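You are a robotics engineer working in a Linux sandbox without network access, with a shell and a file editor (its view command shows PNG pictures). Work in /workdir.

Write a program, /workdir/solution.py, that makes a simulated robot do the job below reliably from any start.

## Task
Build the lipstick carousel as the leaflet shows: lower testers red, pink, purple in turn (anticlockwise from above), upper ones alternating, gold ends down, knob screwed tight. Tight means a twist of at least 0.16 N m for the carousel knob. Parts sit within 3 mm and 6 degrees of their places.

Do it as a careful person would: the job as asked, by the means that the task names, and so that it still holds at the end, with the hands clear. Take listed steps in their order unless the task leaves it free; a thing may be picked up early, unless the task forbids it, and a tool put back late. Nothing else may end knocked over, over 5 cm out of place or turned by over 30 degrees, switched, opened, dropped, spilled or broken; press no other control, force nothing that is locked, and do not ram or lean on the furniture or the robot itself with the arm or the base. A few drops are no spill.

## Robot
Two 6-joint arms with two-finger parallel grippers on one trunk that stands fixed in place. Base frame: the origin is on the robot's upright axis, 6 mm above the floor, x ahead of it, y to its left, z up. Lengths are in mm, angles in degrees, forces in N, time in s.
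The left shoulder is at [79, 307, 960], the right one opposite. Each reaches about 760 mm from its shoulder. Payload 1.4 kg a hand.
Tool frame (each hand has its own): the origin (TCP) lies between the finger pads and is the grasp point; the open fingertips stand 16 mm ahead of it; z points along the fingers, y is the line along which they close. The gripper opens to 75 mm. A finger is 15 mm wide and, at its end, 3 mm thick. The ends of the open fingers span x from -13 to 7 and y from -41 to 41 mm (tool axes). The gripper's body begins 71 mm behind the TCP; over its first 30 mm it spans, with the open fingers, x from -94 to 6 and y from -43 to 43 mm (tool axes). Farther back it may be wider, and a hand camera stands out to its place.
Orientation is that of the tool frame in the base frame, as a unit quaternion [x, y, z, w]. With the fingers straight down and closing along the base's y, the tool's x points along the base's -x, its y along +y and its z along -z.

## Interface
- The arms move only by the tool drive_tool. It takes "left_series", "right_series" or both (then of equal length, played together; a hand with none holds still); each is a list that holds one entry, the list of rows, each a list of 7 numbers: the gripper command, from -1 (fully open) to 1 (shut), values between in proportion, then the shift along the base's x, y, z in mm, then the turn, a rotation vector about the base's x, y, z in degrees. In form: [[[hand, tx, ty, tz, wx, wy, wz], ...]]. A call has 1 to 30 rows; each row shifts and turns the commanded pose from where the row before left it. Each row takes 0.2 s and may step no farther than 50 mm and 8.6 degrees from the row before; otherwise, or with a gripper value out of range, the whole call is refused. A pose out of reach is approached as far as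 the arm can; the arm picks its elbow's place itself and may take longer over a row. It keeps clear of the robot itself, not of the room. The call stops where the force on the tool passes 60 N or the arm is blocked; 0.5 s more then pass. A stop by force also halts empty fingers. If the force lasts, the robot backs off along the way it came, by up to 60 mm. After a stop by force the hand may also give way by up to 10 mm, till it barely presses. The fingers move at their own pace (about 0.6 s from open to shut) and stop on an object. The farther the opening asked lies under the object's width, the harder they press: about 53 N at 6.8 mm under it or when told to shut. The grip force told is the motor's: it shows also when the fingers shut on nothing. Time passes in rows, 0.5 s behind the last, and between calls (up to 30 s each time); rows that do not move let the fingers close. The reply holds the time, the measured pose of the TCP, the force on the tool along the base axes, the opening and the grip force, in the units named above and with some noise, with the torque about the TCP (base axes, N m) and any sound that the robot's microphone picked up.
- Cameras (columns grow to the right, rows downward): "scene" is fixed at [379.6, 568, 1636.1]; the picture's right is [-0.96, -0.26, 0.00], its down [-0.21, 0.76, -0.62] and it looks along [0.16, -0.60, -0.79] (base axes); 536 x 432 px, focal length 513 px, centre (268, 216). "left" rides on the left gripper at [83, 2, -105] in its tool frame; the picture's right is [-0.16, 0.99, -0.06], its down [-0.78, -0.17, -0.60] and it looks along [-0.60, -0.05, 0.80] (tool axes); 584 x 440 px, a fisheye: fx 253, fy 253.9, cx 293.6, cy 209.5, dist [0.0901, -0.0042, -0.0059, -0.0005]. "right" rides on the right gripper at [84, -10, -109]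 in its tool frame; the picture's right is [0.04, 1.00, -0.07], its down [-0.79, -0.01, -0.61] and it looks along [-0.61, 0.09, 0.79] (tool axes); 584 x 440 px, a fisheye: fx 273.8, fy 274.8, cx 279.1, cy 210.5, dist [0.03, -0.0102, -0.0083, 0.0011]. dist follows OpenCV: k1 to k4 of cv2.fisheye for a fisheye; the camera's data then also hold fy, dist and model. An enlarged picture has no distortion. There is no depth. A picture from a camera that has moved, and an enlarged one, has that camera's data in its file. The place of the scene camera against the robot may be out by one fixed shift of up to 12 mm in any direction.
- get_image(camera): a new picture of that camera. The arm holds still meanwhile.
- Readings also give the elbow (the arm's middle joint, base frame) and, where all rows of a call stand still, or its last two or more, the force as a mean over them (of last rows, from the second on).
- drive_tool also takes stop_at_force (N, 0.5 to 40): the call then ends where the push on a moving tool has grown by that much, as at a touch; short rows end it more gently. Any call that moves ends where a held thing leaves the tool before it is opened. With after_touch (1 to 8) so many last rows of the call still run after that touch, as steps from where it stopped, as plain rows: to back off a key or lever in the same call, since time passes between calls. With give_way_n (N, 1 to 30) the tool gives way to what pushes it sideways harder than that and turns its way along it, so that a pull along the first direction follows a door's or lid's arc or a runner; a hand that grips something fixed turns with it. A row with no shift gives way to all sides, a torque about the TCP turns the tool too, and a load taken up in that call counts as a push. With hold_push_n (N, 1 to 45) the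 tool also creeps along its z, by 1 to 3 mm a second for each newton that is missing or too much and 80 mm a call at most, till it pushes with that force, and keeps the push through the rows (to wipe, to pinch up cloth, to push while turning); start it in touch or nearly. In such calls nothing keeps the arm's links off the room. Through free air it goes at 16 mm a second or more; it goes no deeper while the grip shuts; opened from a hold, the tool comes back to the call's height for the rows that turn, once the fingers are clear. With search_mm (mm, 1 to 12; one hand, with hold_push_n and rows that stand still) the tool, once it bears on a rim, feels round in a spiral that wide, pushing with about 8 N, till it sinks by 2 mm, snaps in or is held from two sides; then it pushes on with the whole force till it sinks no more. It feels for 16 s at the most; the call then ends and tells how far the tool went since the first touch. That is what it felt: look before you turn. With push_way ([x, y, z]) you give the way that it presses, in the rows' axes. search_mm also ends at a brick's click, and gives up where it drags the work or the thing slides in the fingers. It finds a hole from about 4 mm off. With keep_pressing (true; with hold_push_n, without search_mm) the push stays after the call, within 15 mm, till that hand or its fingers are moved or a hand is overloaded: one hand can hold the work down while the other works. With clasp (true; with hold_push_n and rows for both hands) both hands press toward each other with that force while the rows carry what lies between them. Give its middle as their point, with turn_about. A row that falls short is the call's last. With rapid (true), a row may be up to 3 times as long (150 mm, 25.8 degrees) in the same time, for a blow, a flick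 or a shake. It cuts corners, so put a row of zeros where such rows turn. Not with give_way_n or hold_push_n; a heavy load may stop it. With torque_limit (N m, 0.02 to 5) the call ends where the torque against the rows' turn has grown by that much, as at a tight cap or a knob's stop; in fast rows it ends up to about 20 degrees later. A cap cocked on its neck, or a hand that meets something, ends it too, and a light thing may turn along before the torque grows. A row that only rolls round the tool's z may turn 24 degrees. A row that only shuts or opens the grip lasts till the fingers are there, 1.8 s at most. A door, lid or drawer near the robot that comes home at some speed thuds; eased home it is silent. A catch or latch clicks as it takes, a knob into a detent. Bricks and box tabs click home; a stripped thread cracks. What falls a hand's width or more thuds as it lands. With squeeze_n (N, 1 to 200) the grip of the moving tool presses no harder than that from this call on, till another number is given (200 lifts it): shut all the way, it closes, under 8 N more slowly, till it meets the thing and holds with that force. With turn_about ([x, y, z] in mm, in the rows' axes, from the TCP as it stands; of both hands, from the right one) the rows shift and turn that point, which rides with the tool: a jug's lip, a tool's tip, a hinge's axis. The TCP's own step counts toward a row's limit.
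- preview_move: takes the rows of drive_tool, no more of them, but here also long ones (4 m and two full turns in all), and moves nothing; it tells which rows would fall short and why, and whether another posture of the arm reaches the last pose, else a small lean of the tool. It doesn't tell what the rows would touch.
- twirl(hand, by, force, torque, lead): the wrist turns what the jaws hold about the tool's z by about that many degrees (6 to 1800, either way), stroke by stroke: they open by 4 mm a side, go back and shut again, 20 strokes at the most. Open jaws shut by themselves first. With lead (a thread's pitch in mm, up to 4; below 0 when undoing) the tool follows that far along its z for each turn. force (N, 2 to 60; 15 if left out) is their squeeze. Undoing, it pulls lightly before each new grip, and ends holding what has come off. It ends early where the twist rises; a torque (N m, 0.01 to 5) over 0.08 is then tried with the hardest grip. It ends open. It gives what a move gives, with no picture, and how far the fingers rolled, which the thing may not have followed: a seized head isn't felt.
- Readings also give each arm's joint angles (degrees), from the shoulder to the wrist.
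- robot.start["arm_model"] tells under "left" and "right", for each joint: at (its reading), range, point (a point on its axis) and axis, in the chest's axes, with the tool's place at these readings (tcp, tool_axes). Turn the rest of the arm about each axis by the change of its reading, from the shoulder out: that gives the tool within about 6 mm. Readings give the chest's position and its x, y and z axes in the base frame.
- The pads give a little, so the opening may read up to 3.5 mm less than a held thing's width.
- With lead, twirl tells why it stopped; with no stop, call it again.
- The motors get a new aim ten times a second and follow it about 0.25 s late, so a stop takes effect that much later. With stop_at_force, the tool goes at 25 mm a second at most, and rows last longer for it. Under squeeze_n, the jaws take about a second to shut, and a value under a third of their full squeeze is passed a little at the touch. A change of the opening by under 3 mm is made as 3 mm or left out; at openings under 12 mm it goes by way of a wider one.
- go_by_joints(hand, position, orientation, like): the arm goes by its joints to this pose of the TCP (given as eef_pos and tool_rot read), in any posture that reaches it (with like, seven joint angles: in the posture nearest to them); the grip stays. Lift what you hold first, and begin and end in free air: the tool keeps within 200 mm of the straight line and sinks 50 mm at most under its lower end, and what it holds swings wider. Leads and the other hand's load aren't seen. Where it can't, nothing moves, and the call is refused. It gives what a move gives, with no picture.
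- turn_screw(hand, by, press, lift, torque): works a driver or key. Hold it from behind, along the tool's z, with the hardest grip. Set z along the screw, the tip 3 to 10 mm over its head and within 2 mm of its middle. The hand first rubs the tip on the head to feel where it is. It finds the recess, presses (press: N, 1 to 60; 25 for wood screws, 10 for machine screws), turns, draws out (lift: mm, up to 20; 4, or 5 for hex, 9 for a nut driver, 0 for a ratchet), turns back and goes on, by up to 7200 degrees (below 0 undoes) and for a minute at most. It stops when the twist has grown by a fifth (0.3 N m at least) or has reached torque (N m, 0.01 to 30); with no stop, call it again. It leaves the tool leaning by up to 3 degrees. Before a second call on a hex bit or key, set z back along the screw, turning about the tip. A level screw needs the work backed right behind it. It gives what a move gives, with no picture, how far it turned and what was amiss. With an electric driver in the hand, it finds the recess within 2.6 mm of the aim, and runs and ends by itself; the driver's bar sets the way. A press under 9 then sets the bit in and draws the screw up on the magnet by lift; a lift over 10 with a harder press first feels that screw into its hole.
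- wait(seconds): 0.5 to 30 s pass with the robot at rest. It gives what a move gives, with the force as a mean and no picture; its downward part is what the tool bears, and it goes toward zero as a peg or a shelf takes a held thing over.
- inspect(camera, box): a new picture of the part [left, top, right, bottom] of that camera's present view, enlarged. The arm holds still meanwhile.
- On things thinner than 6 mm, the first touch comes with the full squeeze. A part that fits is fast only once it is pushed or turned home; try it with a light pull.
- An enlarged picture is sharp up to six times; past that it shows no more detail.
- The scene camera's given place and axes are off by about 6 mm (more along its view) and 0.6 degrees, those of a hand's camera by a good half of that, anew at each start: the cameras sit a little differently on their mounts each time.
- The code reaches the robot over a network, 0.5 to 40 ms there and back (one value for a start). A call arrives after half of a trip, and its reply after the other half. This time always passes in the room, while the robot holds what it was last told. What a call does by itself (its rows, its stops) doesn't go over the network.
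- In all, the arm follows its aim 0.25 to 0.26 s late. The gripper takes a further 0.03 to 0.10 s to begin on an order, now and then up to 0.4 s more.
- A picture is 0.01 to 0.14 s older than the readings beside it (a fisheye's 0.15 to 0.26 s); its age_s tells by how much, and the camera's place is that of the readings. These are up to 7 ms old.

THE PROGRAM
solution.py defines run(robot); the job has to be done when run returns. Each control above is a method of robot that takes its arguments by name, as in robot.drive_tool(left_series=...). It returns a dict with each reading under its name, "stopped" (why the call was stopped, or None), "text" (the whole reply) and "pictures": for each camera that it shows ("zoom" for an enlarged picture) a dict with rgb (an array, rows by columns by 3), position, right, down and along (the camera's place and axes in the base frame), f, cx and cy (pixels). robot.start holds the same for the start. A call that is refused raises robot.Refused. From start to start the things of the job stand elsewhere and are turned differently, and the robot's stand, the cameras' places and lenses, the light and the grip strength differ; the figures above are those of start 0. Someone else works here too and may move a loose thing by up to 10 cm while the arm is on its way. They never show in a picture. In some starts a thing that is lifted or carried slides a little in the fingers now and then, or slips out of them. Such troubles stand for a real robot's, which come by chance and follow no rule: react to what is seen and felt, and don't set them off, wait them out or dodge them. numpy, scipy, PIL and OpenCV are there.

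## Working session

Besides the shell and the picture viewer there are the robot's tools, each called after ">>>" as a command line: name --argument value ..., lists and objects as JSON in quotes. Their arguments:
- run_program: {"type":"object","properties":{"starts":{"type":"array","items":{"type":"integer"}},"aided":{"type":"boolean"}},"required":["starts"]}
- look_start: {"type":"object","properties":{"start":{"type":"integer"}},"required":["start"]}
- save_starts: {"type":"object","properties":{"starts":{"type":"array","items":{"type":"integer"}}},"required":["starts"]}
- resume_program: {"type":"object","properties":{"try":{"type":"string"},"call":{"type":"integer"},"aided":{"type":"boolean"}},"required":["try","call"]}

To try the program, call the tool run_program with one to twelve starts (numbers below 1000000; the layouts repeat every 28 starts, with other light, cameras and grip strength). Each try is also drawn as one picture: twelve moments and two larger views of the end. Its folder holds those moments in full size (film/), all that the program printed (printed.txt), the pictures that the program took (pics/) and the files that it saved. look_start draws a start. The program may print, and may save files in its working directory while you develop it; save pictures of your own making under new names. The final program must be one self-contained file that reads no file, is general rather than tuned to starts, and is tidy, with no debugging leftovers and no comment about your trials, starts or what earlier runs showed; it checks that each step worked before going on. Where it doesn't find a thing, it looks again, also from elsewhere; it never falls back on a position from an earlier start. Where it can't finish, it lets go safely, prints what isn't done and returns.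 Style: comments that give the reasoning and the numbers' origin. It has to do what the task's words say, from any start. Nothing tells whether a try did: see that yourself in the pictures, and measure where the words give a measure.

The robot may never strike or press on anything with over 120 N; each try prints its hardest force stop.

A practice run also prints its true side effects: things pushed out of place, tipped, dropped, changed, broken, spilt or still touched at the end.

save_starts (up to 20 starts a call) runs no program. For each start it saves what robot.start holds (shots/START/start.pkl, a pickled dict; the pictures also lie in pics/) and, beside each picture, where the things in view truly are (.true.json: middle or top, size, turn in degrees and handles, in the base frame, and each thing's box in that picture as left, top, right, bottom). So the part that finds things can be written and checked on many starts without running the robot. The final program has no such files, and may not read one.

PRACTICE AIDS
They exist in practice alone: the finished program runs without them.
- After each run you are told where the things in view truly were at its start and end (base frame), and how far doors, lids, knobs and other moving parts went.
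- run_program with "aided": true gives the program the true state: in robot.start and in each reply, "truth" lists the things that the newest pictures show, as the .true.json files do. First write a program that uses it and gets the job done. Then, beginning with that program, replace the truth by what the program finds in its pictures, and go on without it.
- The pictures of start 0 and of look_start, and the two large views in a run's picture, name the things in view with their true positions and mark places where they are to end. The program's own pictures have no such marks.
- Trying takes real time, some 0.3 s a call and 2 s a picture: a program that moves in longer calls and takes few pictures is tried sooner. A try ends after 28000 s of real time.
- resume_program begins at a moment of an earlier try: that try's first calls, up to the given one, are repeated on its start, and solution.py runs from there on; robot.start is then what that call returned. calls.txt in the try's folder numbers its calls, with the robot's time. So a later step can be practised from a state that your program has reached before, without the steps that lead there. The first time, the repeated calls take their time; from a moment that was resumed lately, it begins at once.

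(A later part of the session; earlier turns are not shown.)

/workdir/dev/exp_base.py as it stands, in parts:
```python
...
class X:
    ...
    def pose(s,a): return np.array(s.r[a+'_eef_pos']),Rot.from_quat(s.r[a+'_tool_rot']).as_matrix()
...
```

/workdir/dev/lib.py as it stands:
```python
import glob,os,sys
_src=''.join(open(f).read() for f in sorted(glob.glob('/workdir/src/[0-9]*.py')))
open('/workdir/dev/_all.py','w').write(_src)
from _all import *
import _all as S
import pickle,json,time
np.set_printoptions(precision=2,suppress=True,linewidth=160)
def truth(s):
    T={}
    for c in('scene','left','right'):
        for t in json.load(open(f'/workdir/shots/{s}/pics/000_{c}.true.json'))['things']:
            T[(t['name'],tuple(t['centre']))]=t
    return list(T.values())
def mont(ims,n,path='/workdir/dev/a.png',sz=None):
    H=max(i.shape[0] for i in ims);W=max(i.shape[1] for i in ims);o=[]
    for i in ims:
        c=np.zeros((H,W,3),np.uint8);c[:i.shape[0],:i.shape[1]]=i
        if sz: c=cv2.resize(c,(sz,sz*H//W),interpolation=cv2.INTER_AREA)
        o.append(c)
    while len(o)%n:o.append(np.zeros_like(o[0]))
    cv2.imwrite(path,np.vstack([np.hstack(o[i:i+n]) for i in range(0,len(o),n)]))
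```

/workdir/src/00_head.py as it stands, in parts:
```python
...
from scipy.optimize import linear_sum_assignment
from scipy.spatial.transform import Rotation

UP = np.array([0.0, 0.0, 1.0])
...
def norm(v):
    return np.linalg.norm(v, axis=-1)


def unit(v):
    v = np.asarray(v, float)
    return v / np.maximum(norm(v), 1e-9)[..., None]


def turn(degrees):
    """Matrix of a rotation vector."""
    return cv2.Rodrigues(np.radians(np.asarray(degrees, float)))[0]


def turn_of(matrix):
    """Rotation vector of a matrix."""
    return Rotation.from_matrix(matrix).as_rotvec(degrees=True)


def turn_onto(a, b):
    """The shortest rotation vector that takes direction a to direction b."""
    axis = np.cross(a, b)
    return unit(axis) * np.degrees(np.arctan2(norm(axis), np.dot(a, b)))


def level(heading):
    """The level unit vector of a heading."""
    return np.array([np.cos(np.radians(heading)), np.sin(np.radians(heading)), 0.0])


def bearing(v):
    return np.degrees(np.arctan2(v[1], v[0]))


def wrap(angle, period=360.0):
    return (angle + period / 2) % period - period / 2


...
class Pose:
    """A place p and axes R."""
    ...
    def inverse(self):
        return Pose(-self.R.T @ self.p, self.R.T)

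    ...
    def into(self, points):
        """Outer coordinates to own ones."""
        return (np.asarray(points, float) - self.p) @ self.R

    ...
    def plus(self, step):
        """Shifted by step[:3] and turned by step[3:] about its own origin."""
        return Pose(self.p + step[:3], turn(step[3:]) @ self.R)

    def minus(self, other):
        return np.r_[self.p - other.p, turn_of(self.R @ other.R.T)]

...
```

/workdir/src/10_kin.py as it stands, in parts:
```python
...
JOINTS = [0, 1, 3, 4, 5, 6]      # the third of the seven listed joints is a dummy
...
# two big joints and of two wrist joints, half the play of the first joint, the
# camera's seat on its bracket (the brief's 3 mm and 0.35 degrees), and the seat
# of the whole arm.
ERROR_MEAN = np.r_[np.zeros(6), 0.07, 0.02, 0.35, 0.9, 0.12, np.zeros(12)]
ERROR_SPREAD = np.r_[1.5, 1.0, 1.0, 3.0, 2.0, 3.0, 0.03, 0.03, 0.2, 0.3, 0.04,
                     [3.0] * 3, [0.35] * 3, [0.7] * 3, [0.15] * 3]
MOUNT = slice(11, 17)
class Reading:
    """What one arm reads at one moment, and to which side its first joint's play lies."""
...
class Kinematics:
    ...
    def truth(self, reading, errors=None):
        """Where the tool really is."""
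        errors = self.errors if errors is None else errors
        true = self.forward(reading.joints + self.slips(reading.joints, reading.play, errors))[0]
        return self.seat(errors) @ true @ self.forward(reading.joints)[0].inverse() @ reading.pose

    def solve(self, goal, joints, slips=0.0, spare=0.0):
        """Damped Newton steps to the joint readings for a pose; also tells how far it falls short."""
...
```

View /workdir/dev/a.png

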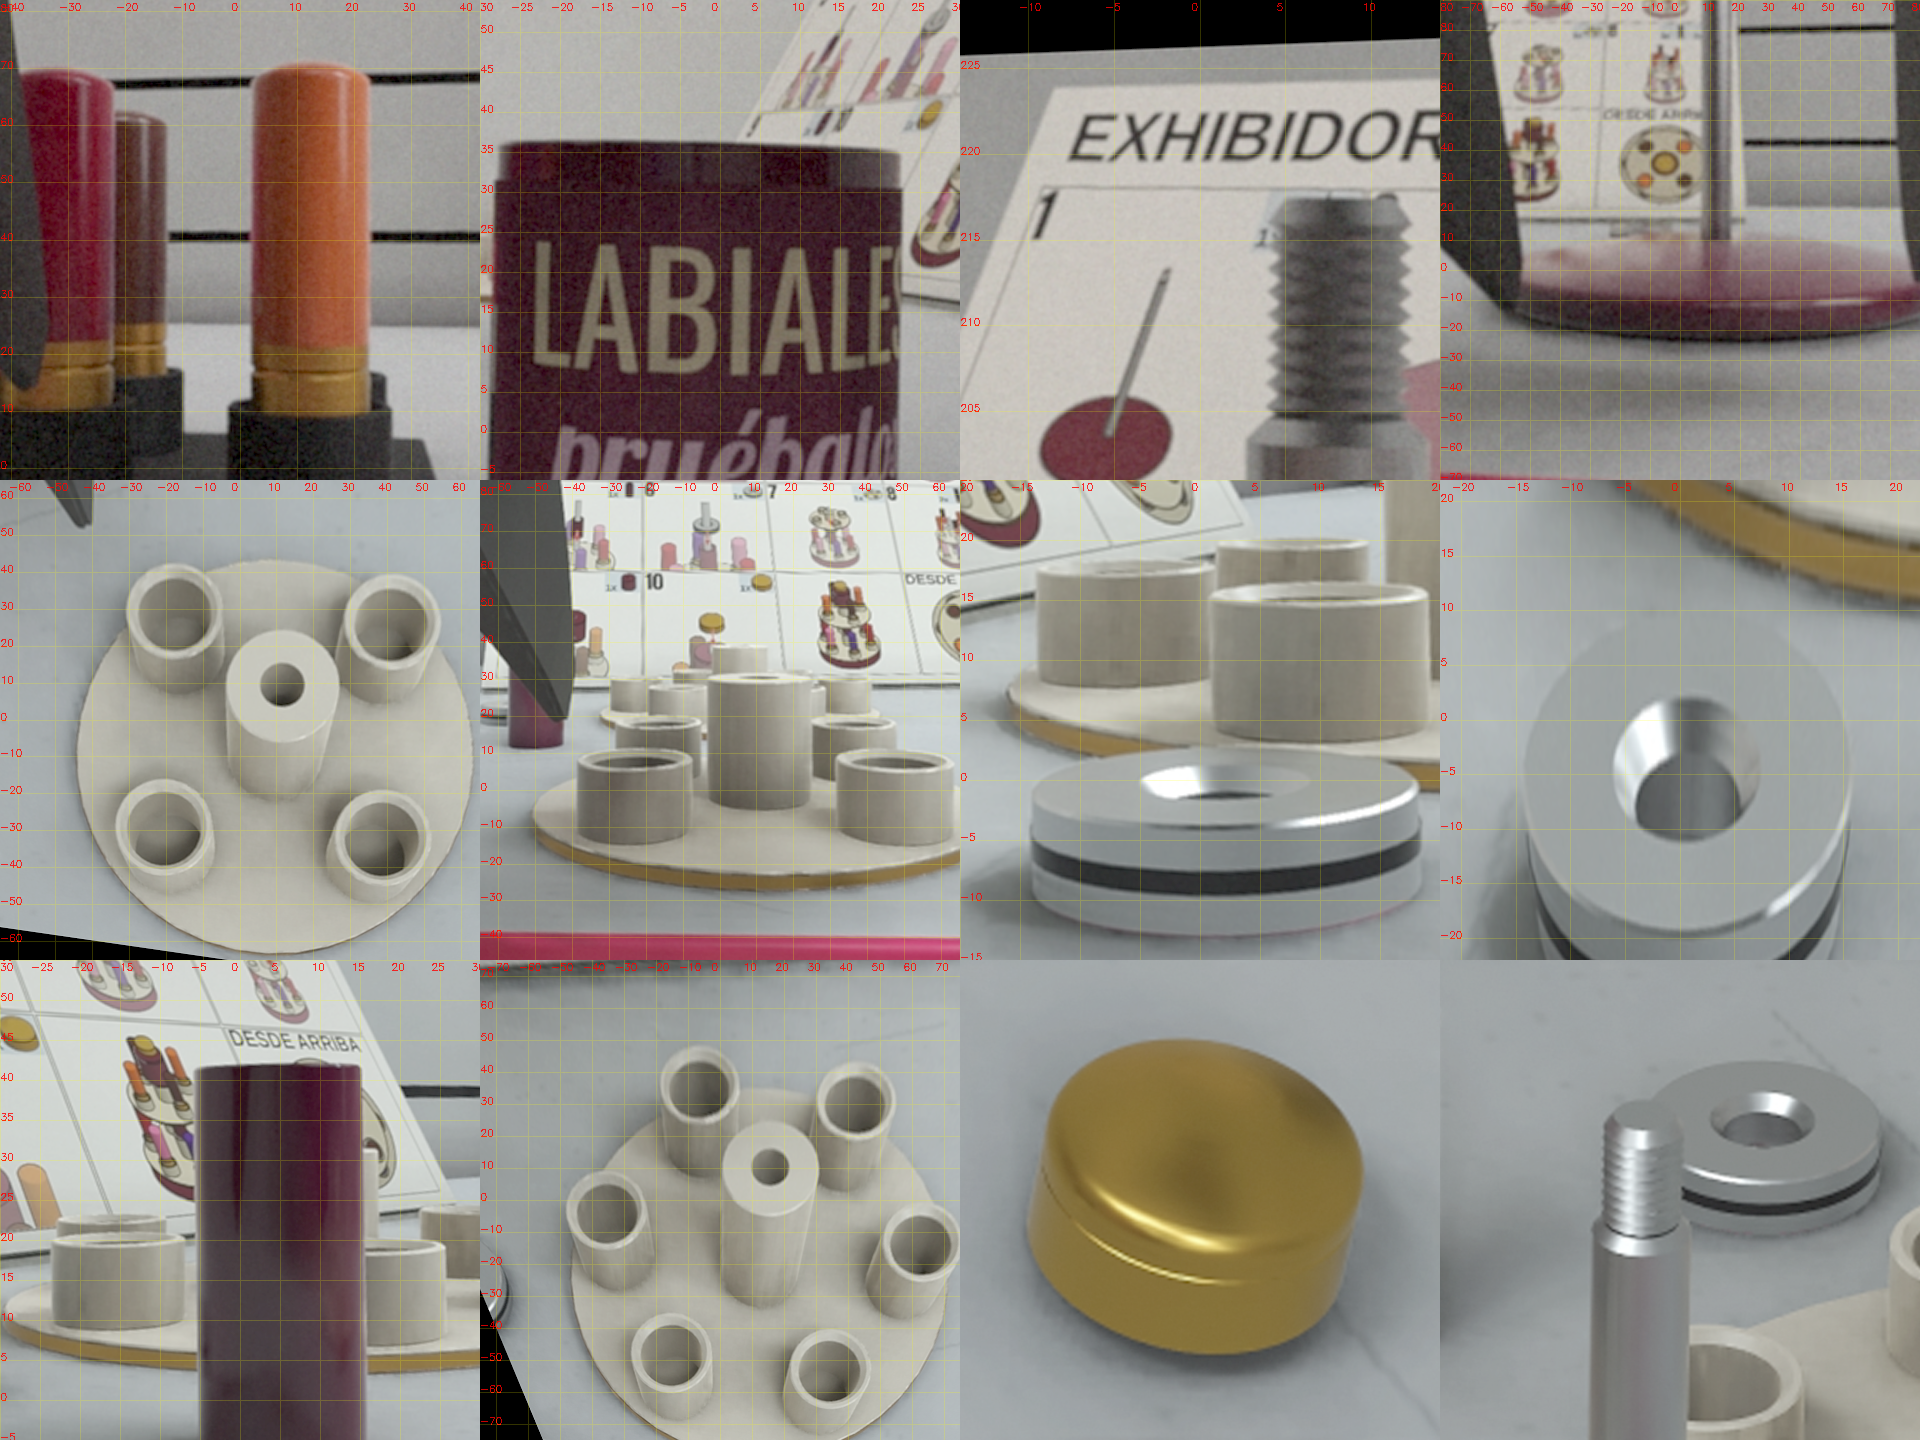

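```bash
cd /workdir/src; python3 - <<'E'
s=open('00_head.py').read()
s=s.replace("from scipy.spatial.transform","from scipy.spatial import ConvexHull\nfrom scipy.spatial.transform")
open('00_head.py','w').write(s)
s=open('10_kin.py').read()
s=s.replace("""# camera's seat on its bracket (the brief's 3 mm and 0.35 degrees), and the seat
# of the whole arm.""","""# camera's shift and turn about the fingertips (the shift is small once the
# fingers were seen; the turn is the brief's), and the seat of the whole arm.""").replace("[3.0] * 3, [0.35] * 3","[0.2] * 3, [0.35] * 3")
open('10_kin.py','w').write(s)
E
cat > 20_shapes.py <<'E'
# --------------------------------------------------------------------------
# Shapes of the parts and of the hand
# --------------------------------------------------------------------------
# Every part is turned about an upright axis.  A profile lists its corners from
# the underside outward and up: radius, height, whether the corner shows as a
# line inside the outline, and the paint of the face that follows.  The sizes
# were measured on enlarged pictures and hold for a foot of 136 mm; the kit's
# common scale is measured at each start.

FOOT = [(0, 0, 0, None), (68, 0, 0, "maroon"), (68, 8.5, 0, None), (67.4, 10, 0, None), (66, 10.6, 0, "maroon"),
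        (5, 12, 0, None), (5, 204, 0, None), (3.7, 206, 0, None), (3.7, 216.8, 0, None), (3, 218, 0, None),
        (0, 218, 0, None)]
RING = [(5.4, 1.6, 0, None), (7, 0, 1, "steel"), (15.6, 0, 0, None), (16.2, 0.6, 0, "steel"), (16.2, 3.6, 1, "black"),
        (16.2, 5.4, 1, "steel"), (16.2, 8.4, 0, None), (15.6, 9, 0, "steel"), (7, 9, 1, None), (5.4, 7.4, 1, None),
        (5.4, 1.6, 0, None)]
SPACER = [(5.4, 1.6, 0, None), (7, 0, 0, "maroon"), (10.4, 0, 0, "maroon"), (10.4, 50, 0, "maroon"), (7, 50, 0, None),
          (5.4, 48.4, 0, None)]
DRUM = [(5.4, 1.6, 0, None), (7, 0, 0, "maroon"), (21, 0, 0, "maroon"), (21, 46, 0, "maroon"), (5.4, 46, 1, None),
        (5.4, 36, 0, None)]
KNOB = [(4, 8, 0, None), (4, 1.5, 0, None), (5.5, 0, 1, "gold"), (15, 0, 0, "gold"), (15, 13, 0, None),
        (14.3, 15, 0, None), (12.5, 16.3, 0, "gold"), (0, 17, 0, None)]
TESTER = [(0, 0, 0, "gold"), (8.2, 0, 0, None), (9, 0.8, 0, "gold"), (9.1, 23, 1, "cap"), (9.2, 66.5, 0, None),
          (8.5, 68.6, 0, None), (6.5, 69.8, 0, "cap"), (0, 70, 0, None)]
CUP = [(12.7, 4, 0, "cream"), (12.7, 18, 1, None), (11.2, 18, 0, None), (9.7, 16.5, 1, None), (9.7, 4, 0, None)]


def plate_profile(radius):
    return [(5.4, 1.6, 0, None), (7, 0, 1, "cream"), (radius, 0, 1, "gold"), (radius, 4, 1, "cream"),
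            (13, 4, 0, "cream"), (13, 36, 1, "cream"), (5.4, 36, 1, None), (5.4, 26, 0, None)]


class Shape:
    """Turned pieces, each (x, y, profile), and the cylinders (x, y, radius, low, high) that they fill."""

    def __init__(self, pieces, solids, cups=()):
        self.pieces = [(np.array([x, y, 0.0]), np.array([c[:3] for c in profile], float), [c[3] for c in profile])
                       for x, y, profile in pieces]
        self.solids = np.array(solids, float)
        self.cups = np.array(cups, float)
        self.radius, self.height = self.solids[0, 2], self.solids[:, 4].max()
        self.skin, self.skin_normals, self.skin_paints = self._skin()

    def _skin(self):
        """Points all over the faces, about 5 mm apart (9 on the wide discs)."""
        points, normals, paints = [], [], []
        for centre, corners, faces in self.pieces:
            for (r0, z0, _), (r1, z1, _), paint in zip(corners, corners[1:], faces):
                length = np.hypot(r1 - r0, z1 - z0)
                step = 9.0 if abs(r1 - r0) > 30 else 5.0
                rows = int(np.ceil(length / step))
                for share in (np.arange(rows) + 0.5) / rows:
                    r, z = r0 + share * (r1 - r0), z0 + share * (z1 - z0)
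                    out = circle(max(5, int(2 * np.pi * r / step)))
                    points.append(centre + r * out + z * UP)
                    normals.append((out * (z1 - z0) - UP * (r1 - r0)) / length)
                    paints += [paint or ""] * len(out)
        return np.vstack(points), np.vstack(normals), np.array(paints)

    def outline(self, eye, pixel):
        """Points on the lines seen from eye, about 5 pixels (of that size) apart, their tangents and normals."""
        found = []
        for number, (centre, corners, _) in enumerate(self.pieces):
            e = eye - centre
            run = np.diff(corners[:, :2], axis=0)
            lengths = norm(run)
            normals = np.c_[run[:, 1], -run[:, 0]] / lengths[:, None]
            for k, (r, z, marked) in enumerate(corners[:-1]):
                nr, nz = normals[k]
                # The two lines along which a flank turns away from the eye.
                if abs(nr) > 0.9 and lengths[k] > 1.5:
                    cosine = (r - nz * (e[2] - z) / nr) / max(np.hypot(e[0], e[1]), 1e-6)
                    count = int(np.clip(lengths[k] / (5 * pixel), 1, 40))
                    along = corners[k, :2] + np.outer((np.arange(count) + 0.5) / count, run[k])
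                    for sign in (-1, 1) if nr > 0 and abs(cosine) < 1 else ():
                        out = level(bearing(e) + sign * np.degrees(np.arccos(cosine)))
                        found.append(np.c_[centre + np.outer(along[:, 0], out) + np.outer(along[:, 1], UP),
                                           np.tile(np.r_[UP, out, min(number, 1) * 100 + k + 0.5], (count, 1))])
                if k == 0:
                    continue
                # A corner shows where one of its faces is turned away, or as a marked line
                # where both faces are seen at least 2 pixels wide.
                out = circle(int(np.clip(2 * np.pi * r / (5 * pixel), 12, 120 if r > 30 else 60)))
                points = r * out + z * UP
                sight = unit(e - points)
                facing = np.c_[np.sum(sight * out, axis=1), sight[:, 2]] @ normals[k - 1:k + 1].T
                convex = run[k - 1, 0] * run[k, 1] - run[k - 1, 1] * run[k, 0] > 0
                shows = (facing[:, 0] * facing[:, 1] < 0) & convex
                if marked:
                    shows |= (facing * lengths[k - 1:k + 1]).min(axis=1) > min(2 * pixel, 0.8)
                mean = unit(normals[k - 1] + normals[k])
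                found.append(np.c_[centre + points, np.cross(UP, out), mean[0] * out + mean[1] * UP,
                                   np.full(len(out), min(number, 1) * 100 + k)][shows])
        found = np.vstack(found)
        return found[:, :3], found[:, 3:6], found[:, 6:9], found[:, 9]


def circle(count):
    angles = (np.arange(count) + 0.5) * 2 * np.pi / count
    return np.c_[np.cos(angles), np.sin(angles), np.zeros(count)]


def plain_shape(profile):
    radius, height = np.max([c[:2] for c in profile], axis=0)
    return Shape([(0, 0, profile)], [(0, 0, radius, 0, height)])


def plate_shape(radius, count, pitch_radius):
    cups = [pitch_radius * level(360.0 * i / count) + CUP[0][1] * UP for i in range(count)]
    return Shape([(0, 0, plate_profile(radius))] + [(x, y, CUP) for x, y, _ in cups],
                 [(0, 0, radius, 0, 4), (0, 0, 13, 4, 36)] + [(x, y, 12.7, 4, 18) for x, y, _ in cups], cups)


SHAPES = {"foot": Shape([(0, 0, FOOT)], [(0, 0, 68, 0, 10), (0, 0, 5, 10, 204), (0, 0, 3.7, 204, 218)]),
          "ring": plain_shape(RING), "spacer": plain_shape(SPACER), "drum": plain_shape(DRUM),
          "knob": plain_shape(KNOB), "tester": plain_shape(TESTER),
          "large plate": plate_shape(69, 6, 50), "small plate": plate_shape(59, 4, 40)}


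class Part:
    """A thing of the kit.  Its pose is that of the middle of its underside."""

    def __init__(self, kind, pose, scale, colour=None):
        self.kind, self.pose, self.scale, self.colour = kind, pose, scale, colour
        self.shape = SHAPES[kind]

    def __str__(self):
        return f"{self.colour} {self.kind}" if self.colour else self.kind

    def at(self, pose):
        return Part(self.kind, pose, self.scale, self.colour)

    @property
    def axis(self):
        return self.pose.R[:, 2]

    @property
    def radius(self):
        return self.scale * self.shape.radius

    @property
    def height(self):
        return self.scale * self.shape.height

    @property
    def middle(self):
        return self.pose.p + self.axis * self.height / 2

    @property
    def top(self):
        return self.pose.p + self.axis * self.height

    @property
    def lean(self):
        return norm(turn_onto(UP, self.axis)) if self.axis[2] > -0.9999 else 180.0

    def cloud(self):
        return self.pose.out(self.scale * self.shape.skin)

    def distance(self, points):
        """Of each point from the part's cylinders; below zero inside."""
        local, solids = self.pose.into(points)[:, None], self.scale * self.shape.solids
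        aside = norm(local[..., :2] - solids[:, :2]) - solids[:, 2]
        return np.maximum(aside, np.maximum(solids[:, 3] - local[..., 2], local[..., 2] - solids[:, 4])).min(axis=1)

    def hides(self, points, eye, grow):
        """Which points the part's cylinders, grown by that much, hide from eye."""
        a = self.pose.into(points)
        d = self.pose.into(eye) - a
        d[np.abs(d[:, 2]) < 1e-6, 2] = 1e-6
        hidden = np.zeros(len(a), bool)
        dd = d[:, 0] ** 2 + d[:, 1] ** 2 + 1e-9
        for x, y, r, low, high in self.scale * self.shape.solids:
            ox, oy = a[:, 0] - x, a[:, 1] - y
            nearest = -(ox * d[:, 0] + oy * d[:, 1]) / dd
            half = np.sqrt(np.maximum(nearest ** 2 - (ox ** 2 + oy ** 2 - (r + grow) ** 2) / dd, 0))
            t0, t1 = (low - grow - a[:, 2]) / d[:, 2], (high + grow - a[:, 2]) / d[:, 2]
            enter, leave = np.maximum(nearest - half, np.minimum(t0, t1)), np.minimum(nearest + half, np.maximum(t0, t1))
            # A ray that starts inside a cylinder, as from a rounded corner, has to cross 5 mm of it.
            hidden |= (enter < 1) & (leave > np.where(enter > 0, enter, 5.0 / norm(d)))
        return hidden


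class Block:
    """A convex piece of the hand."""

    def __init__(self, corners):
        hull = ConvexHull(corners)
        self.corners = hull.points[hull.vertices]
        planes = np.unique(np.round(hull.equations, 4), axis=0)
        self.normals, self.offsets = planes[:, :3], planes[:, 3]

    def distance(self, points):
        return (points @ self.normals.T + self.offsets).max(axis=1)

    def hides(self, points, eye, grow):
        here = points @ self.normals.T + self.offsets - grow
        there = eye @ self.normals.T + self.offsets - grow
        with np.errstate(divide="ignore", invalid="ignore"):
            cut = here / (here - there)
        enter = np.where(there < here, cut, 0.0).max(axis=1).clip(0, None)
        return enter < np.where(there > here, cut, 1.0).min(axis=1).clip(None, 1)


def box(xs, ys, zs):
    return np.array(list(itertools.product(xs, ys, zs)), float)


# A finger's cross sections, measured on side and front views of the hand: tool z,
# its span in tool x, and its thickness outward from the pad.
FINGER = [(16, -5, 6.3, 3), (-9, -26.5, 6.3, 7), (-40, -57, 6.3, 17.5), (-52, -94, 6.3, 20), (-66, -94, 6.3, 20)]
# The lines of a finger's outline in its own camera: x, distance outward from the pad, z.
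FINGER_LINES = [((6.3, 15.0, -33), (6.3, 8.3, -13)), ((6.3, 6.5, -6), (6.3, 3.5, 13)), ((5.8, 2.3, 15.6), (5.8, 0.8, 15.6)),
                ((4, 0, 16), (-4, 0, 16)), ((-7, 0, 13.5), (-22, 0, -4))]


class HandShape:
    """The hand in its tool frame, as convex blocks; each finger's blocks ride on its pad."""

    def __init__(self, mount):
        self.fingers = [(sign, Block(np.vstack([box((back, front), (0, sign * thick), [z])
                                                for z, back, front, thick in pair])))
                        for sign in (-1, 1) for pair in zip(FINGER, FINGER[1:])]
        axis, behind = np.array([-44.6, 0, 0]), mount.out([0, 0, -10.5])
        rod = box([0], (-5, 5), (-5, 5))
        self.camera = Block(mount.out(box((-10, 10), (-10, 10), (-21, 0))))
        self.body = [Block(box((-94, 6.3), (-43, 43), (-58, -82))),
                     Block(box((-90, -70), (-20, 20), (-82, -106))),
                     Block(np.vstack([axis + 31 * circle(8) + z * UP for z in (-82, -190)])),
                     Block(np.vstack([behind + rod, axis + behind[2] * UP + rod])), self.camera]

    def blocks(self, opening):
        """Each block with the shift that it has at this opening."""
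        return ([(block, np.array([0, sign * opening / 2, 0])) for sign, block in self.fingers]
                + [(block, np.zeros(3)) for block in self.body])


class HandAt:
    """The hand at a pose, as something that hides things."""

    def __init__(self, shape, pose, opening):
        self.blocks, self.pose = shape.blocks(opening), pose

    def hides(self, points, eye, grow):
        points, eye = self.pose.into(points), self.pose.into(eye)
        hidden = np.zeros(len(points), bool)
        for block, shift in self.blocks:
            if block.distance((eye - shift)[None])[0] > 12:      # not the camera's own housing
                hidden |= block.hides(points - shift, eye - shift, grow)
        return hidden


E
cat > 30_vision.py <<'E'
# --------------------------------------------------------------------------
# Seeing: pictures, outline matching and the adjustment of poses
# --------------------------------------------------------------------------

# Hue, its tolerance, and the ranges of saturation and of brightness (the counter has 1)
# of each paint, as read off pictures balanced on the grey counter.
PAINTS = {"maroon": (338, 18, (0.35, 1.1), (0.1, 1.1)), "cream": (45, 30, (0.07, 0.4), (0.45, 2.5)),
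          "gold": (40, 11, (0.5, 1.1), (0.2, 2.5)), "red": (351, 9, (0.65, 1.1), (0.5, 2.5)),
          "pink": (320, 14, (0.3, 0.68), (0.7, 2.5)), "purple": (264, 22, (0.4, 1.1), (0.3, 2.5)),
          "orange": (19, 9, (0.55, 1.1), (0.7, 2.5)), "brown": (8, 18, (0.3, 0.8), (0.12, 0.7)),
          "steel": (0, 400, (-0.1, 0.16), (0.4, 3.0)), "black": (0, 400, (-0.1, 0.45), (-0.1, 0.55))}
CAP_COLOURS = ("red", "pink", "purple", "orange", "brown")

# What is left of a camera's pose error after calibration; the play of the first joint is most of it.
VIEW_SPREAD = np.array([0.8, 0.8, 0.5, 0.08, 0.08, 0.1])


class View:
    """An enlarged (pinhole) picture and the pose of its camera."""

    def __init__(self, picture, pose, gains, hands=()):
        self.rgb, self.f = picture["rgb"], picture["f"]
        self.centre = np.array([picture["cx"], picture["cy"]]) - 0.5     # pixel middles count from 0
        self.size = np.array(self.rgb.shape[1::-1])
        self.expected = self.pose = pose
        self.gains, self.hands, self.spread = gains, list(hands), VIEW_SPREAD
        self.arm = self.reading = None
        # The root evens out the grain and lets dark parts stand out from the dark fingers.
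        root = cv2.GaussianBlur(np.sqrt(self.rgb.astype(np.float32) + 4), (0, 0), 0.8)
        self.dx = cv2.Sobel(root, -1, 1, 0, scale=0.125)
        self.dy = cv2.Sobel(root, -1, 0, 1, scale=0.125)
        xx, yy, xy = (cv2.GaussianBlur((a * b).sum(axis=2), (0, 0), 1.0)
                      for a, b in ((self.dx, self.dx), (self.dy, self.dy), (self.dx, self.dy)))
        self.grain = float(np.sqrt(np.percentile((xx + yy)[::4, ::4], 30)))
        # The direction of the edge at each pixel, as a doubled angle: clutter averages to zero in it.
        self.field = np.dstack([xx - yy, 2 * xy]) / (xx + yy + 0.05 ** 2 + (1.5 * self.grain) ** 2)[..., None]
        self._hsv, self._paints = None, {}

    def project(self, points):
        local = self.pose.into(points)
        return self.centre + self.f * local[..., :2] / np.maximum(local[..., 2:], 1e-3)

    def rays(self, pixels):
        flat = (np.asarray(pixels, float) - self.centre) / self.f
        return unit(np.concatenate([flat, np.ones_like(flat[..., :1])], axis=-1)) @ self.pose.R.T

    def on_level(self, pixels, z):
        rays = self.rays(pixels)
        return self.pose.p + rays * ((z - self.pose.p[2]) / np.minimum(rays[..., 2:], -1e-3))

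    def covers(self, pixels, border=4):
        return np.all((pixels > border) & (pixels < self.size - 1 - border), axis=-1)

    def pick(self, image, pixels):
        index = np.clip(np.rint(pixels), 0, self.size - 1).astype(np.int32)
        return image[index[..., 1], index[..., 0]]

    def hsv(self):
        """Hue, saturation and brightness, all relative to the picture's grey things."""
        if self._hsv is None:
            rgb = cv2.GaussianBlur(self.rgb.astype(np.float32), (0, 0), 0.9) * self.gains.astype(np.float32)
            self._hsv = cv2.cvtColor(rgb + 1, cv2.COLOR_RGB2HSV)
            sample = self._hsv[::6, ::6].reshape(-1, 3)
            grey = sample[(sample[:, 1] < 0.2) & (sample[:, 2] > 60), 2]
            self._hsv[..., 2] /= np.median(grey) if len(grey) > 100 else 140.0
        return self._hsv

    def paint(self, name):
        """How well each pixel suits a paint, from 0 to 1."""
        if name not in self._paints:
            if name == "cap":
                suits = np.max([self.paint(colour) for colour in CAP_COLOURS], axis=0)
            else:
                hue, width, (s0, s1), (v0, v1) = PAINTS[name]
                h, s, v = cv2.split(self.hsv())
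                suits = (np.clip(2 - np.abs(wrap(h - hue)) / width, 0, 1)
                         * np.clip(1 + np.minimum(s - s0, s1 - s) / 0.06, 0, 1)
                         * np.clip(1 + np.minimum(v - v0, v1 - v) / 0.15, 0, 1))
            self._paints[name] = suits
        return self._paints[name]

    def sees(self, points, others, part=None):
        """Which points lie in the picture and are hidden neither by a hand nor by a part."""
        seen = self.covers(self.project(points))
        if part is not None:
            seen &= ~part.hides(points, self.pose.p, -0.3)
        for thing in [*self.hands, *others]:
            if thing is not part and seen.any():
                seen[seen] = ~thing.hides(points[seen], self.pose.p, 0.6)
        return seen


class Sighting:
    """The outline points of a part that a view should show, and where it does show them."""

    def __init__(self, view, part, others=()):
        self.view, self.part = view, part
        self.others = [other for other in others if other is not part]
        self.trace()

    def trace(self):
        view, part = self.view, self.part
        self.pixel = max(view.pose.into(part.middle)[2], 60.0) / view.f
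        points, tangents, normals, ids = part.shape.outline(part.pose.into(view.pose.p) / part.scale, self.pixel)
        seen = view.sees(part.pose.out(part.scale * points + 0.3 * normals), self.others, part)
        self.points, self.tangents, self.ids = points[seen], tangents[seen], ids[seen]
        self.found, self.strength = np.zeros((len(self.points), 2)), np.zeros(len(self.points))

    def places(self):
        return self.part.pose.out(self.part.scale * self.points)

    def lines(self):
        """The points in the picture, and the outline's direction there."""
        places = self.places()
        pixels = self.view.project(places)
        return pixels, unit(self.view.project(places + 0.1 * self.tangents @ self.part.pose.R.T) - pixels)

    def match(self, reach):
        """Finds the strongest edge near each point, across the outline, to a fraction of a pixel."""
        if len(self.points) == 0:
            self.across = np.zeros((0, 2))
            return
        pixels, along = self.lines()
        self.across = along[:, ::-1] * [1, -1]
        steps = np.arange(-reach - 0.5, reach + 0.6, 0.5)
        slope = 0.0
        for shift in (-1.5, 0.0, 1.5):
            at = ((pixels + shift * along)[:, None] + steps[:, None] * self.across[:, None]).astype(np.float32)
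            slope = slope + sum(cv2.remap(image, at, None, cv2.INTER_LINEAR) * self.across[:, None, k:k + 1]
                                for k, image in enumerate((self.view.dx, self.view.dy))) / 3
        slope = norm(slope)
        before, middle, after = slope[:, :-2], slope[:, 1:-1], slope[:, 2:]
        floor = 0.03 + 1.2 * self.view.grain
        worth = np.where((middle >= before) & (middle > after) & (middle > floor), middle / (middle + 3 * floor), 0)
        best = np.argmax(worth * np.exp(-0.5 * (steps[1:-1] / (0.7 * reach)) ** 2), axis=1)
        row = np.arange(len(best))
        a, b, c = before[row, best], middle[row, best], after[row, best]
        offset = steps[best + 1] + 0.25 * np.clip((a - c) / np.minimum(a - 2 * b + c, -1e-9), -1, 1)
        self.found, self.strength = pixels + offset[:, None] * self.across, worth[row, best]

    def misses(self):
        return np.sum((self.view.project(self.places()) - self.found) * self.across, axis=1)

    @property
    def tolerance(self):
        """In pixels: the picture's own blur, and 0.1 mm for the facets and the error of the profiles."""
        return np.hypot(0.4, 0.1 / self.pixel)

    def share(self):
        """The share of the outline that lies on an edge of the picture."""
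        if len(self.points) < 8:
            return 0.0
        return float(np.mean((self.strength > 0) & (np.abs(self.misses()) < 1.8 * self.tolerance)))

    def equations(self, slack):
        """Weighted misses, and their slopes for the part's pose, the camera's pose and the scale."""
        view, places = self.view, self.places()
        local = view.pose.into(places)
        slope = np.c_[self.across, -np.sum(self.across * local[:, :2], axis=1) / local[:, 2]]
        slope = (slope * view.f / local[:, 2:]) @ view.pose.R.T
        misses = self.misses()
        # Neighbouring points err alike, so a whole outline counts as 40 points at the most.
        weights = np.sqrt(self.strength * min(1.0, 40 / max(len(misses), 1))
                          / (1 + (misses / (slack * self.tolerance)) ** 2) ** 2) / self.tolerance
        slope = slope * weights[:, None]
        arm = places - self.part.pose.p
        return (misses * weights, np.c_[slope, np.radians(np.cross(arm, slope))],
                -np.c_[slope, np.radians(np.cross(places - view.pose.p, slope))],
                np.sum(slope * arm, axis=1) / self.part.scale)

    def painted(self):
        """For each paint, some points of the part that the view should show in it."""
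        part, shape = self.part, self.part.shape
        points = part.cloud()
        facing = np.sum((shape.skin_normals @ part.pose.R.T) * unit(self.view.pose.p - points), axis=1) > 0.25
        groups = {}
        for paint in sorted(set(shape.skin_paints) - {""}):
            chosen = thinned(points[facing & (shape.skin_paints == paint)], 40)
            chosen = thinned(chosen[self.view.sees(chosen, self.others, part)], 16)
            if len(chosen) > 2:
                groups[(part.colour or paint) if paint == "cap" else paint] = chosen
        return groups

    def scorer(self, most=90):
        """A function that rates steps (rows of shift and turn) away from the part's pose, by edges and by paint."""
        view, origin = self.view, self.part.pose.p
        chosen = thinned(np.arange(len(self.points)), most)
        along = self.lines()[1][chosen]
        wanted = np.c_[along[:, 1] ** 2 - along[:, 0] ** 2, -2 * along[:, 0] * along[:, 1]].astype(np.float32)
        groups = self.painted()
        points = np.vstack([self.places()[chosen], *groups.values()]) - origin

        def rate(steps):
            if len(chosen) < 8:
                return np.zeros(len(steps)), np.zeros(len(steps))
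            moved = points
            if np.any(steps[:, 3:]):
                moved = points @ Rotation.from_rotvec(-steps[:, 3:], degrees=True).as_matrix()
            pixels = view.project(moved + (origin + steps[:, :3])[:, None])
            inside = view.covers(pixels, 0)
            first = len(chosen)
            edges = (np.sum(view.pick(view.field, pixels[:, :first]) * wanted, axis=2) * inside[:, :first]).mean(axis=1)
            paints = np.zeros(len(steps))
            for paint, group in groups.items():
                span = slice(first, first + len(group))
                paints += (view.pick(view.paint(paint), pixels[:, span]) * inside[:, span]).mean(axis=1) / len(groups)
                first += len(group)
            return edges, paints
        return rate


def thinned(items, most):
    return items[np.linspace(0, len(items) - 1, most).astype(int)] if len(items) > most else items


class Belief:
    """Where a part is thought to be: a pose, and the steps (columns) of one standard deviation from it."""

    def __init__(self, pose, aside, up, lean=0.0, spin=0.0, pivot=None):
        self.pose = pose
        self.steps = np.diag([aside, aside, up, 0, 0, 0]).astype(float)
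        self.steps[3:, 3:] = pose.R * np.maximum([lean, lean, spin], 1e-3)
        if pivot is not None:       # a held part swings about the pads, not about its underside
            self.steps[:3, 3:] = np.radians(np.cross(self.steps[3:, 3:].T, pose.p - pivot)).T
        self.inverse = np.linalg.inv(self.steps)


def adjust(sightings, beliefs, slack=1.5, rounds=2):
    """Least squares for the poses of the parts and cameras; gives the parts' joint covariance."""
    views = list({id(s.view): s.view for s in sightings}.values())
    things = [*beliefs, *views]
    spans = {id(thing): slice(6 * i, 6 * i + 6) for i, thing in enumerate(things)}
    for _ in range(rounds):
        H, g = np.zeros((6 * len(things),) * 2), np.zeros(6 * len(things))
        for thing in things:
            if thing in beliefs:
                root, off = beliefs[thing].inverse, thing.pose.minus(beliefs[thing].pose)
            else:
                root, off = np.diag(1 / thing.spread), thing.pose.minus(thing.expected)
            span = spans[id(thing)]
            H[span, span] += root.T @ root
            g[span] += root.T @ root @ off
        for sighting in sightings:
            misses, by_part, by_view, _ = sighting.equations(slack)
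            J = np.zeros((len(misses), len(g)))
            J[:, spans[id(sighting.part)]], J[:, spans[id(sighting.view)]] = by_part, by_view
            H += J.T @ J
            g += J.T @ misses
        step = -np.linalg.solve(H, g)
        for thing in things:
            thing.pose = thing.pose.plus(step[spans[id(thing)]])
    return np.linalg.inv(H)[:6 * len(beliefs), :6 * len(beliefs)]


def spot(view, part, belief, others=()):
    """Finds a part in one view within about 2.5 standard deviations of a belief.

    Random poses are rated and the best ones refined; the outline is then drawn onto the edges.
    The sighting that comes back has a copy of the part at the pose found, and its ratings.
    """
    others = [other for other in others if other is not part]
    copy = part.at(belief.pose)
    view.pose = view.expected
    sighting = Sighting(view, copy, others)
    # The camera's own doubt is taken as more doubt about the part, so that the view stays put.
    wide = Belief(belief.pose, 1.0, 1.0)
    wide.steps = np.linalg.cholesky(belief.steps @ belief.steps.T + np.diag(np.r_[view.spread[:3], 0, 0, 0] ** 2))
    wide.inverse = np.linalg.inv(wide.steps)
    rate, dice = sighting.scorer(), np.random.default_rng(0)
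    draws = np.vstack([np.zeros(6), dice.normal(size=(1500, 6)) * dice.uniform(0.3, 1.3, (1500, 1))])
    for width, keep in ((0.35, 30), (0.18, 15), (0.08, 6), (0.03, 3), (0.0, 1)):
        edges, paints = rate(draws @ wide.steps.T)
        best = draws[np.argsort(0.006 * np.sum(draws ** 2, axis=1) - edges - 0.4 * paints)[:keep]]
        draws = np.vstack([best, np.repeat(best, 25, axis=0) + width * dice.normal(size=(25 * keep, 6))])
    copy.pose = belief.pose.plus(wide.steps @ best[0])
    spread, view.spread = view.spread, np.full(6, 1e-4)
    for reach, slack in ((4, 4.0), (3, 2.5), (2, 1.5)):
        sighting.trace()
        sighting.match(max(reach, reach * sighting.tolerance / 0.7))
        adjust([sighting], {copy: wide}, slack)
    view.spread, view.pose = spread, view.expected
    sighting.edges, sighting.paints = (float(rating[0]) for rating in sighting.scorer(200)(np.zeros((1, 6))))
    sighting.fit = sighting.share()
    return sighting


E
cd ../dev; cat >> lib.py <<'E'
def draw(view,sightings,text='',k=1,gamma=0.75):
    im=cv2.resize((255*(view.rgb[:,:,::-1]/255)**gamma).astype(np.uint8),None,fx=k,fy=k,interpolation=cv2.INTER_CUBIC)
    for s in sightings:
        if not len(s.points): continue
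        px=view.project(s.places());ok=(s.strength>0)&(np.abs(s.misses())<1.8*s.tolerance)
        for p,o in zip(px,ok): cv2.circle(im,tuple(int(v) for v in np.clip(((p+.5)*k-.5)*16,-1e6,1e6)),14,(0,255,0) if o else (0,0,255),-1,cv2.LINE_AA,4)
    im=np.ascontiguousarray(im[::-1,::-1])
    cv2.putText(im,text,(3,16),0,0.55,(0,0,0),3);cv2.putText(im,text,(3,16),0,0.55,(0,255,255),1)
    return im
def rd_of(l,play=0):
    a=l['cam'];r=l['r'];return Reading(Pose(r[a+'_eef_pos'],Rotation.from_quat(r[a+'_tool_rot']).as_matrix()),np.array(r[a+'_joint angles'])[JOINTS],play,r[a+'_opening'])
def cam_of(p): return Pose(p['position'],turn(turn_of(np.c_[p['right'],p['down'],p['along']])))
E
cat > t4.py <<'E'
from lib import *
st,log=pickle.load(open('../runs/007_start4/log.pkl','rb'))
K={a:Kinematics(st,a) for a in('left','right')}
K['left'].errors[:17]=[1.11,.16,-.02,-2.1,-.99,-.47,.07,.02,.15,.87,.1,-1.91,-.48,.97,.36,0,0]
K['right'].errors[:17]=[-1.18,.73,-.38,1.63,.94,-2.9,.06,0,.54,.74,.12,.41,1.31,3.18,.28,-.4,-.08]
s=146/136
def view(l):
    a=l['cam'];rd=rd_of(l);m=(rd.pose.inverse()@cam_of(l['pic'])).plus(K[a].errors[MOUNT]);T=K[a].truth(rd)
    g=np.median(log[35 if a=='left' else 15]['pic']['rgb'][:100].reshape(-1,3),0)
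    return View(l['pic'],T@m,g.mean()/g,[HandAt(HandShape(m),T,rd.opening)])
o=[]
for i,c,kind,yaw in[(11,(447,-329,4),'tester',0),(13,(589,-202,0),'drum',0),(22,(501,-6,0),'foot',0),(23,(501,-6,0),'foot',0),(27,(432,227,0),'small plate',45),(31,(432,227,0),'small plate',45),(35,(607,351,0),'ring',0),(33,(607,351,0),'ring',0),(39,(538,321,0),'spacer',0),(41,(625,235,0),'large plate',30)]:
    t=time.time();v=view(log[i]);P=Pose(np.array(c)+[4,-10,736],turn([0,0,yaw]));t1=time.time()
    q=spot(v,Part(kind,P,s),Belief(P,4,3,0.3,5 if yaw else 0))
    print(kind,q.part.pose.minus(P),len(q.points),'%.2f %.2f %.2f'%(q.fit,q.edges,q.paints),'t %.2f %.2f'%(t1-t,time.time()-t1),v.grain)
    o.append(draw(v,[q],kind))
mont(o[:2]+o[3:],3)
E
python3 t4.py
```

```text
tester [ 0.1  -2.96  1.93 -0.03 -0.01 -0.  ] 105 0.51 0.54 0.61 t 0.04 0.11 0.09298951178789139
drum [-11.54  -4.4   -2.93   0.08  -0.11   0.  ] 160 0.49 0.70 0.50 t 0.04 0.07 0.08441022038459778
foot [-7.02  0.19  0.14  0.42  0.59  0.  ] 160 0.78 0.85 1.00 t 0.03 0.06 0.08187182247638702
foot [-0.09 -1.08 -1.8   0.16  0.34  0.  ] 181 0.63 0.85 0.64 t 0.03 0.06 0.09287767857313156
small plate [-3.39 -0.3   5.68  0.11 -0.18  0.16] 489 0.37 0.87 1.00 t 0.03 0.08 0.035316046327352524
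small plate [-1.33 -1.08  2.06 -0.32 -0.06  2.28] 317 0.46 0.65 0.95 t 0.03 0.08 0.04368211701512337
ring [-2.73  2.96 -3.53  0.05  0.65  0.  ] 151 0.82 0.86 1.00 t 0.03 0.06 0.03819841518998146
ring [-0.44  1.77  0.08 -0.03  0.24  0.  ] 168 0.76 0.78 1.00 t 0.03 0.07 0.03631329908967018
spacer [ 0.88 -1.48 -2.07 -0.15 -0.15 -0.  ] 153 0.58 0.94 0.64 t 0.03 0.06 0.03468343988060951
large plate [-1.37 -5.35 -1.96  0.   -0.21 -2.07] 631 0.42 0.81 0.95 t 0.03 0.10 0.037077829241752625
```

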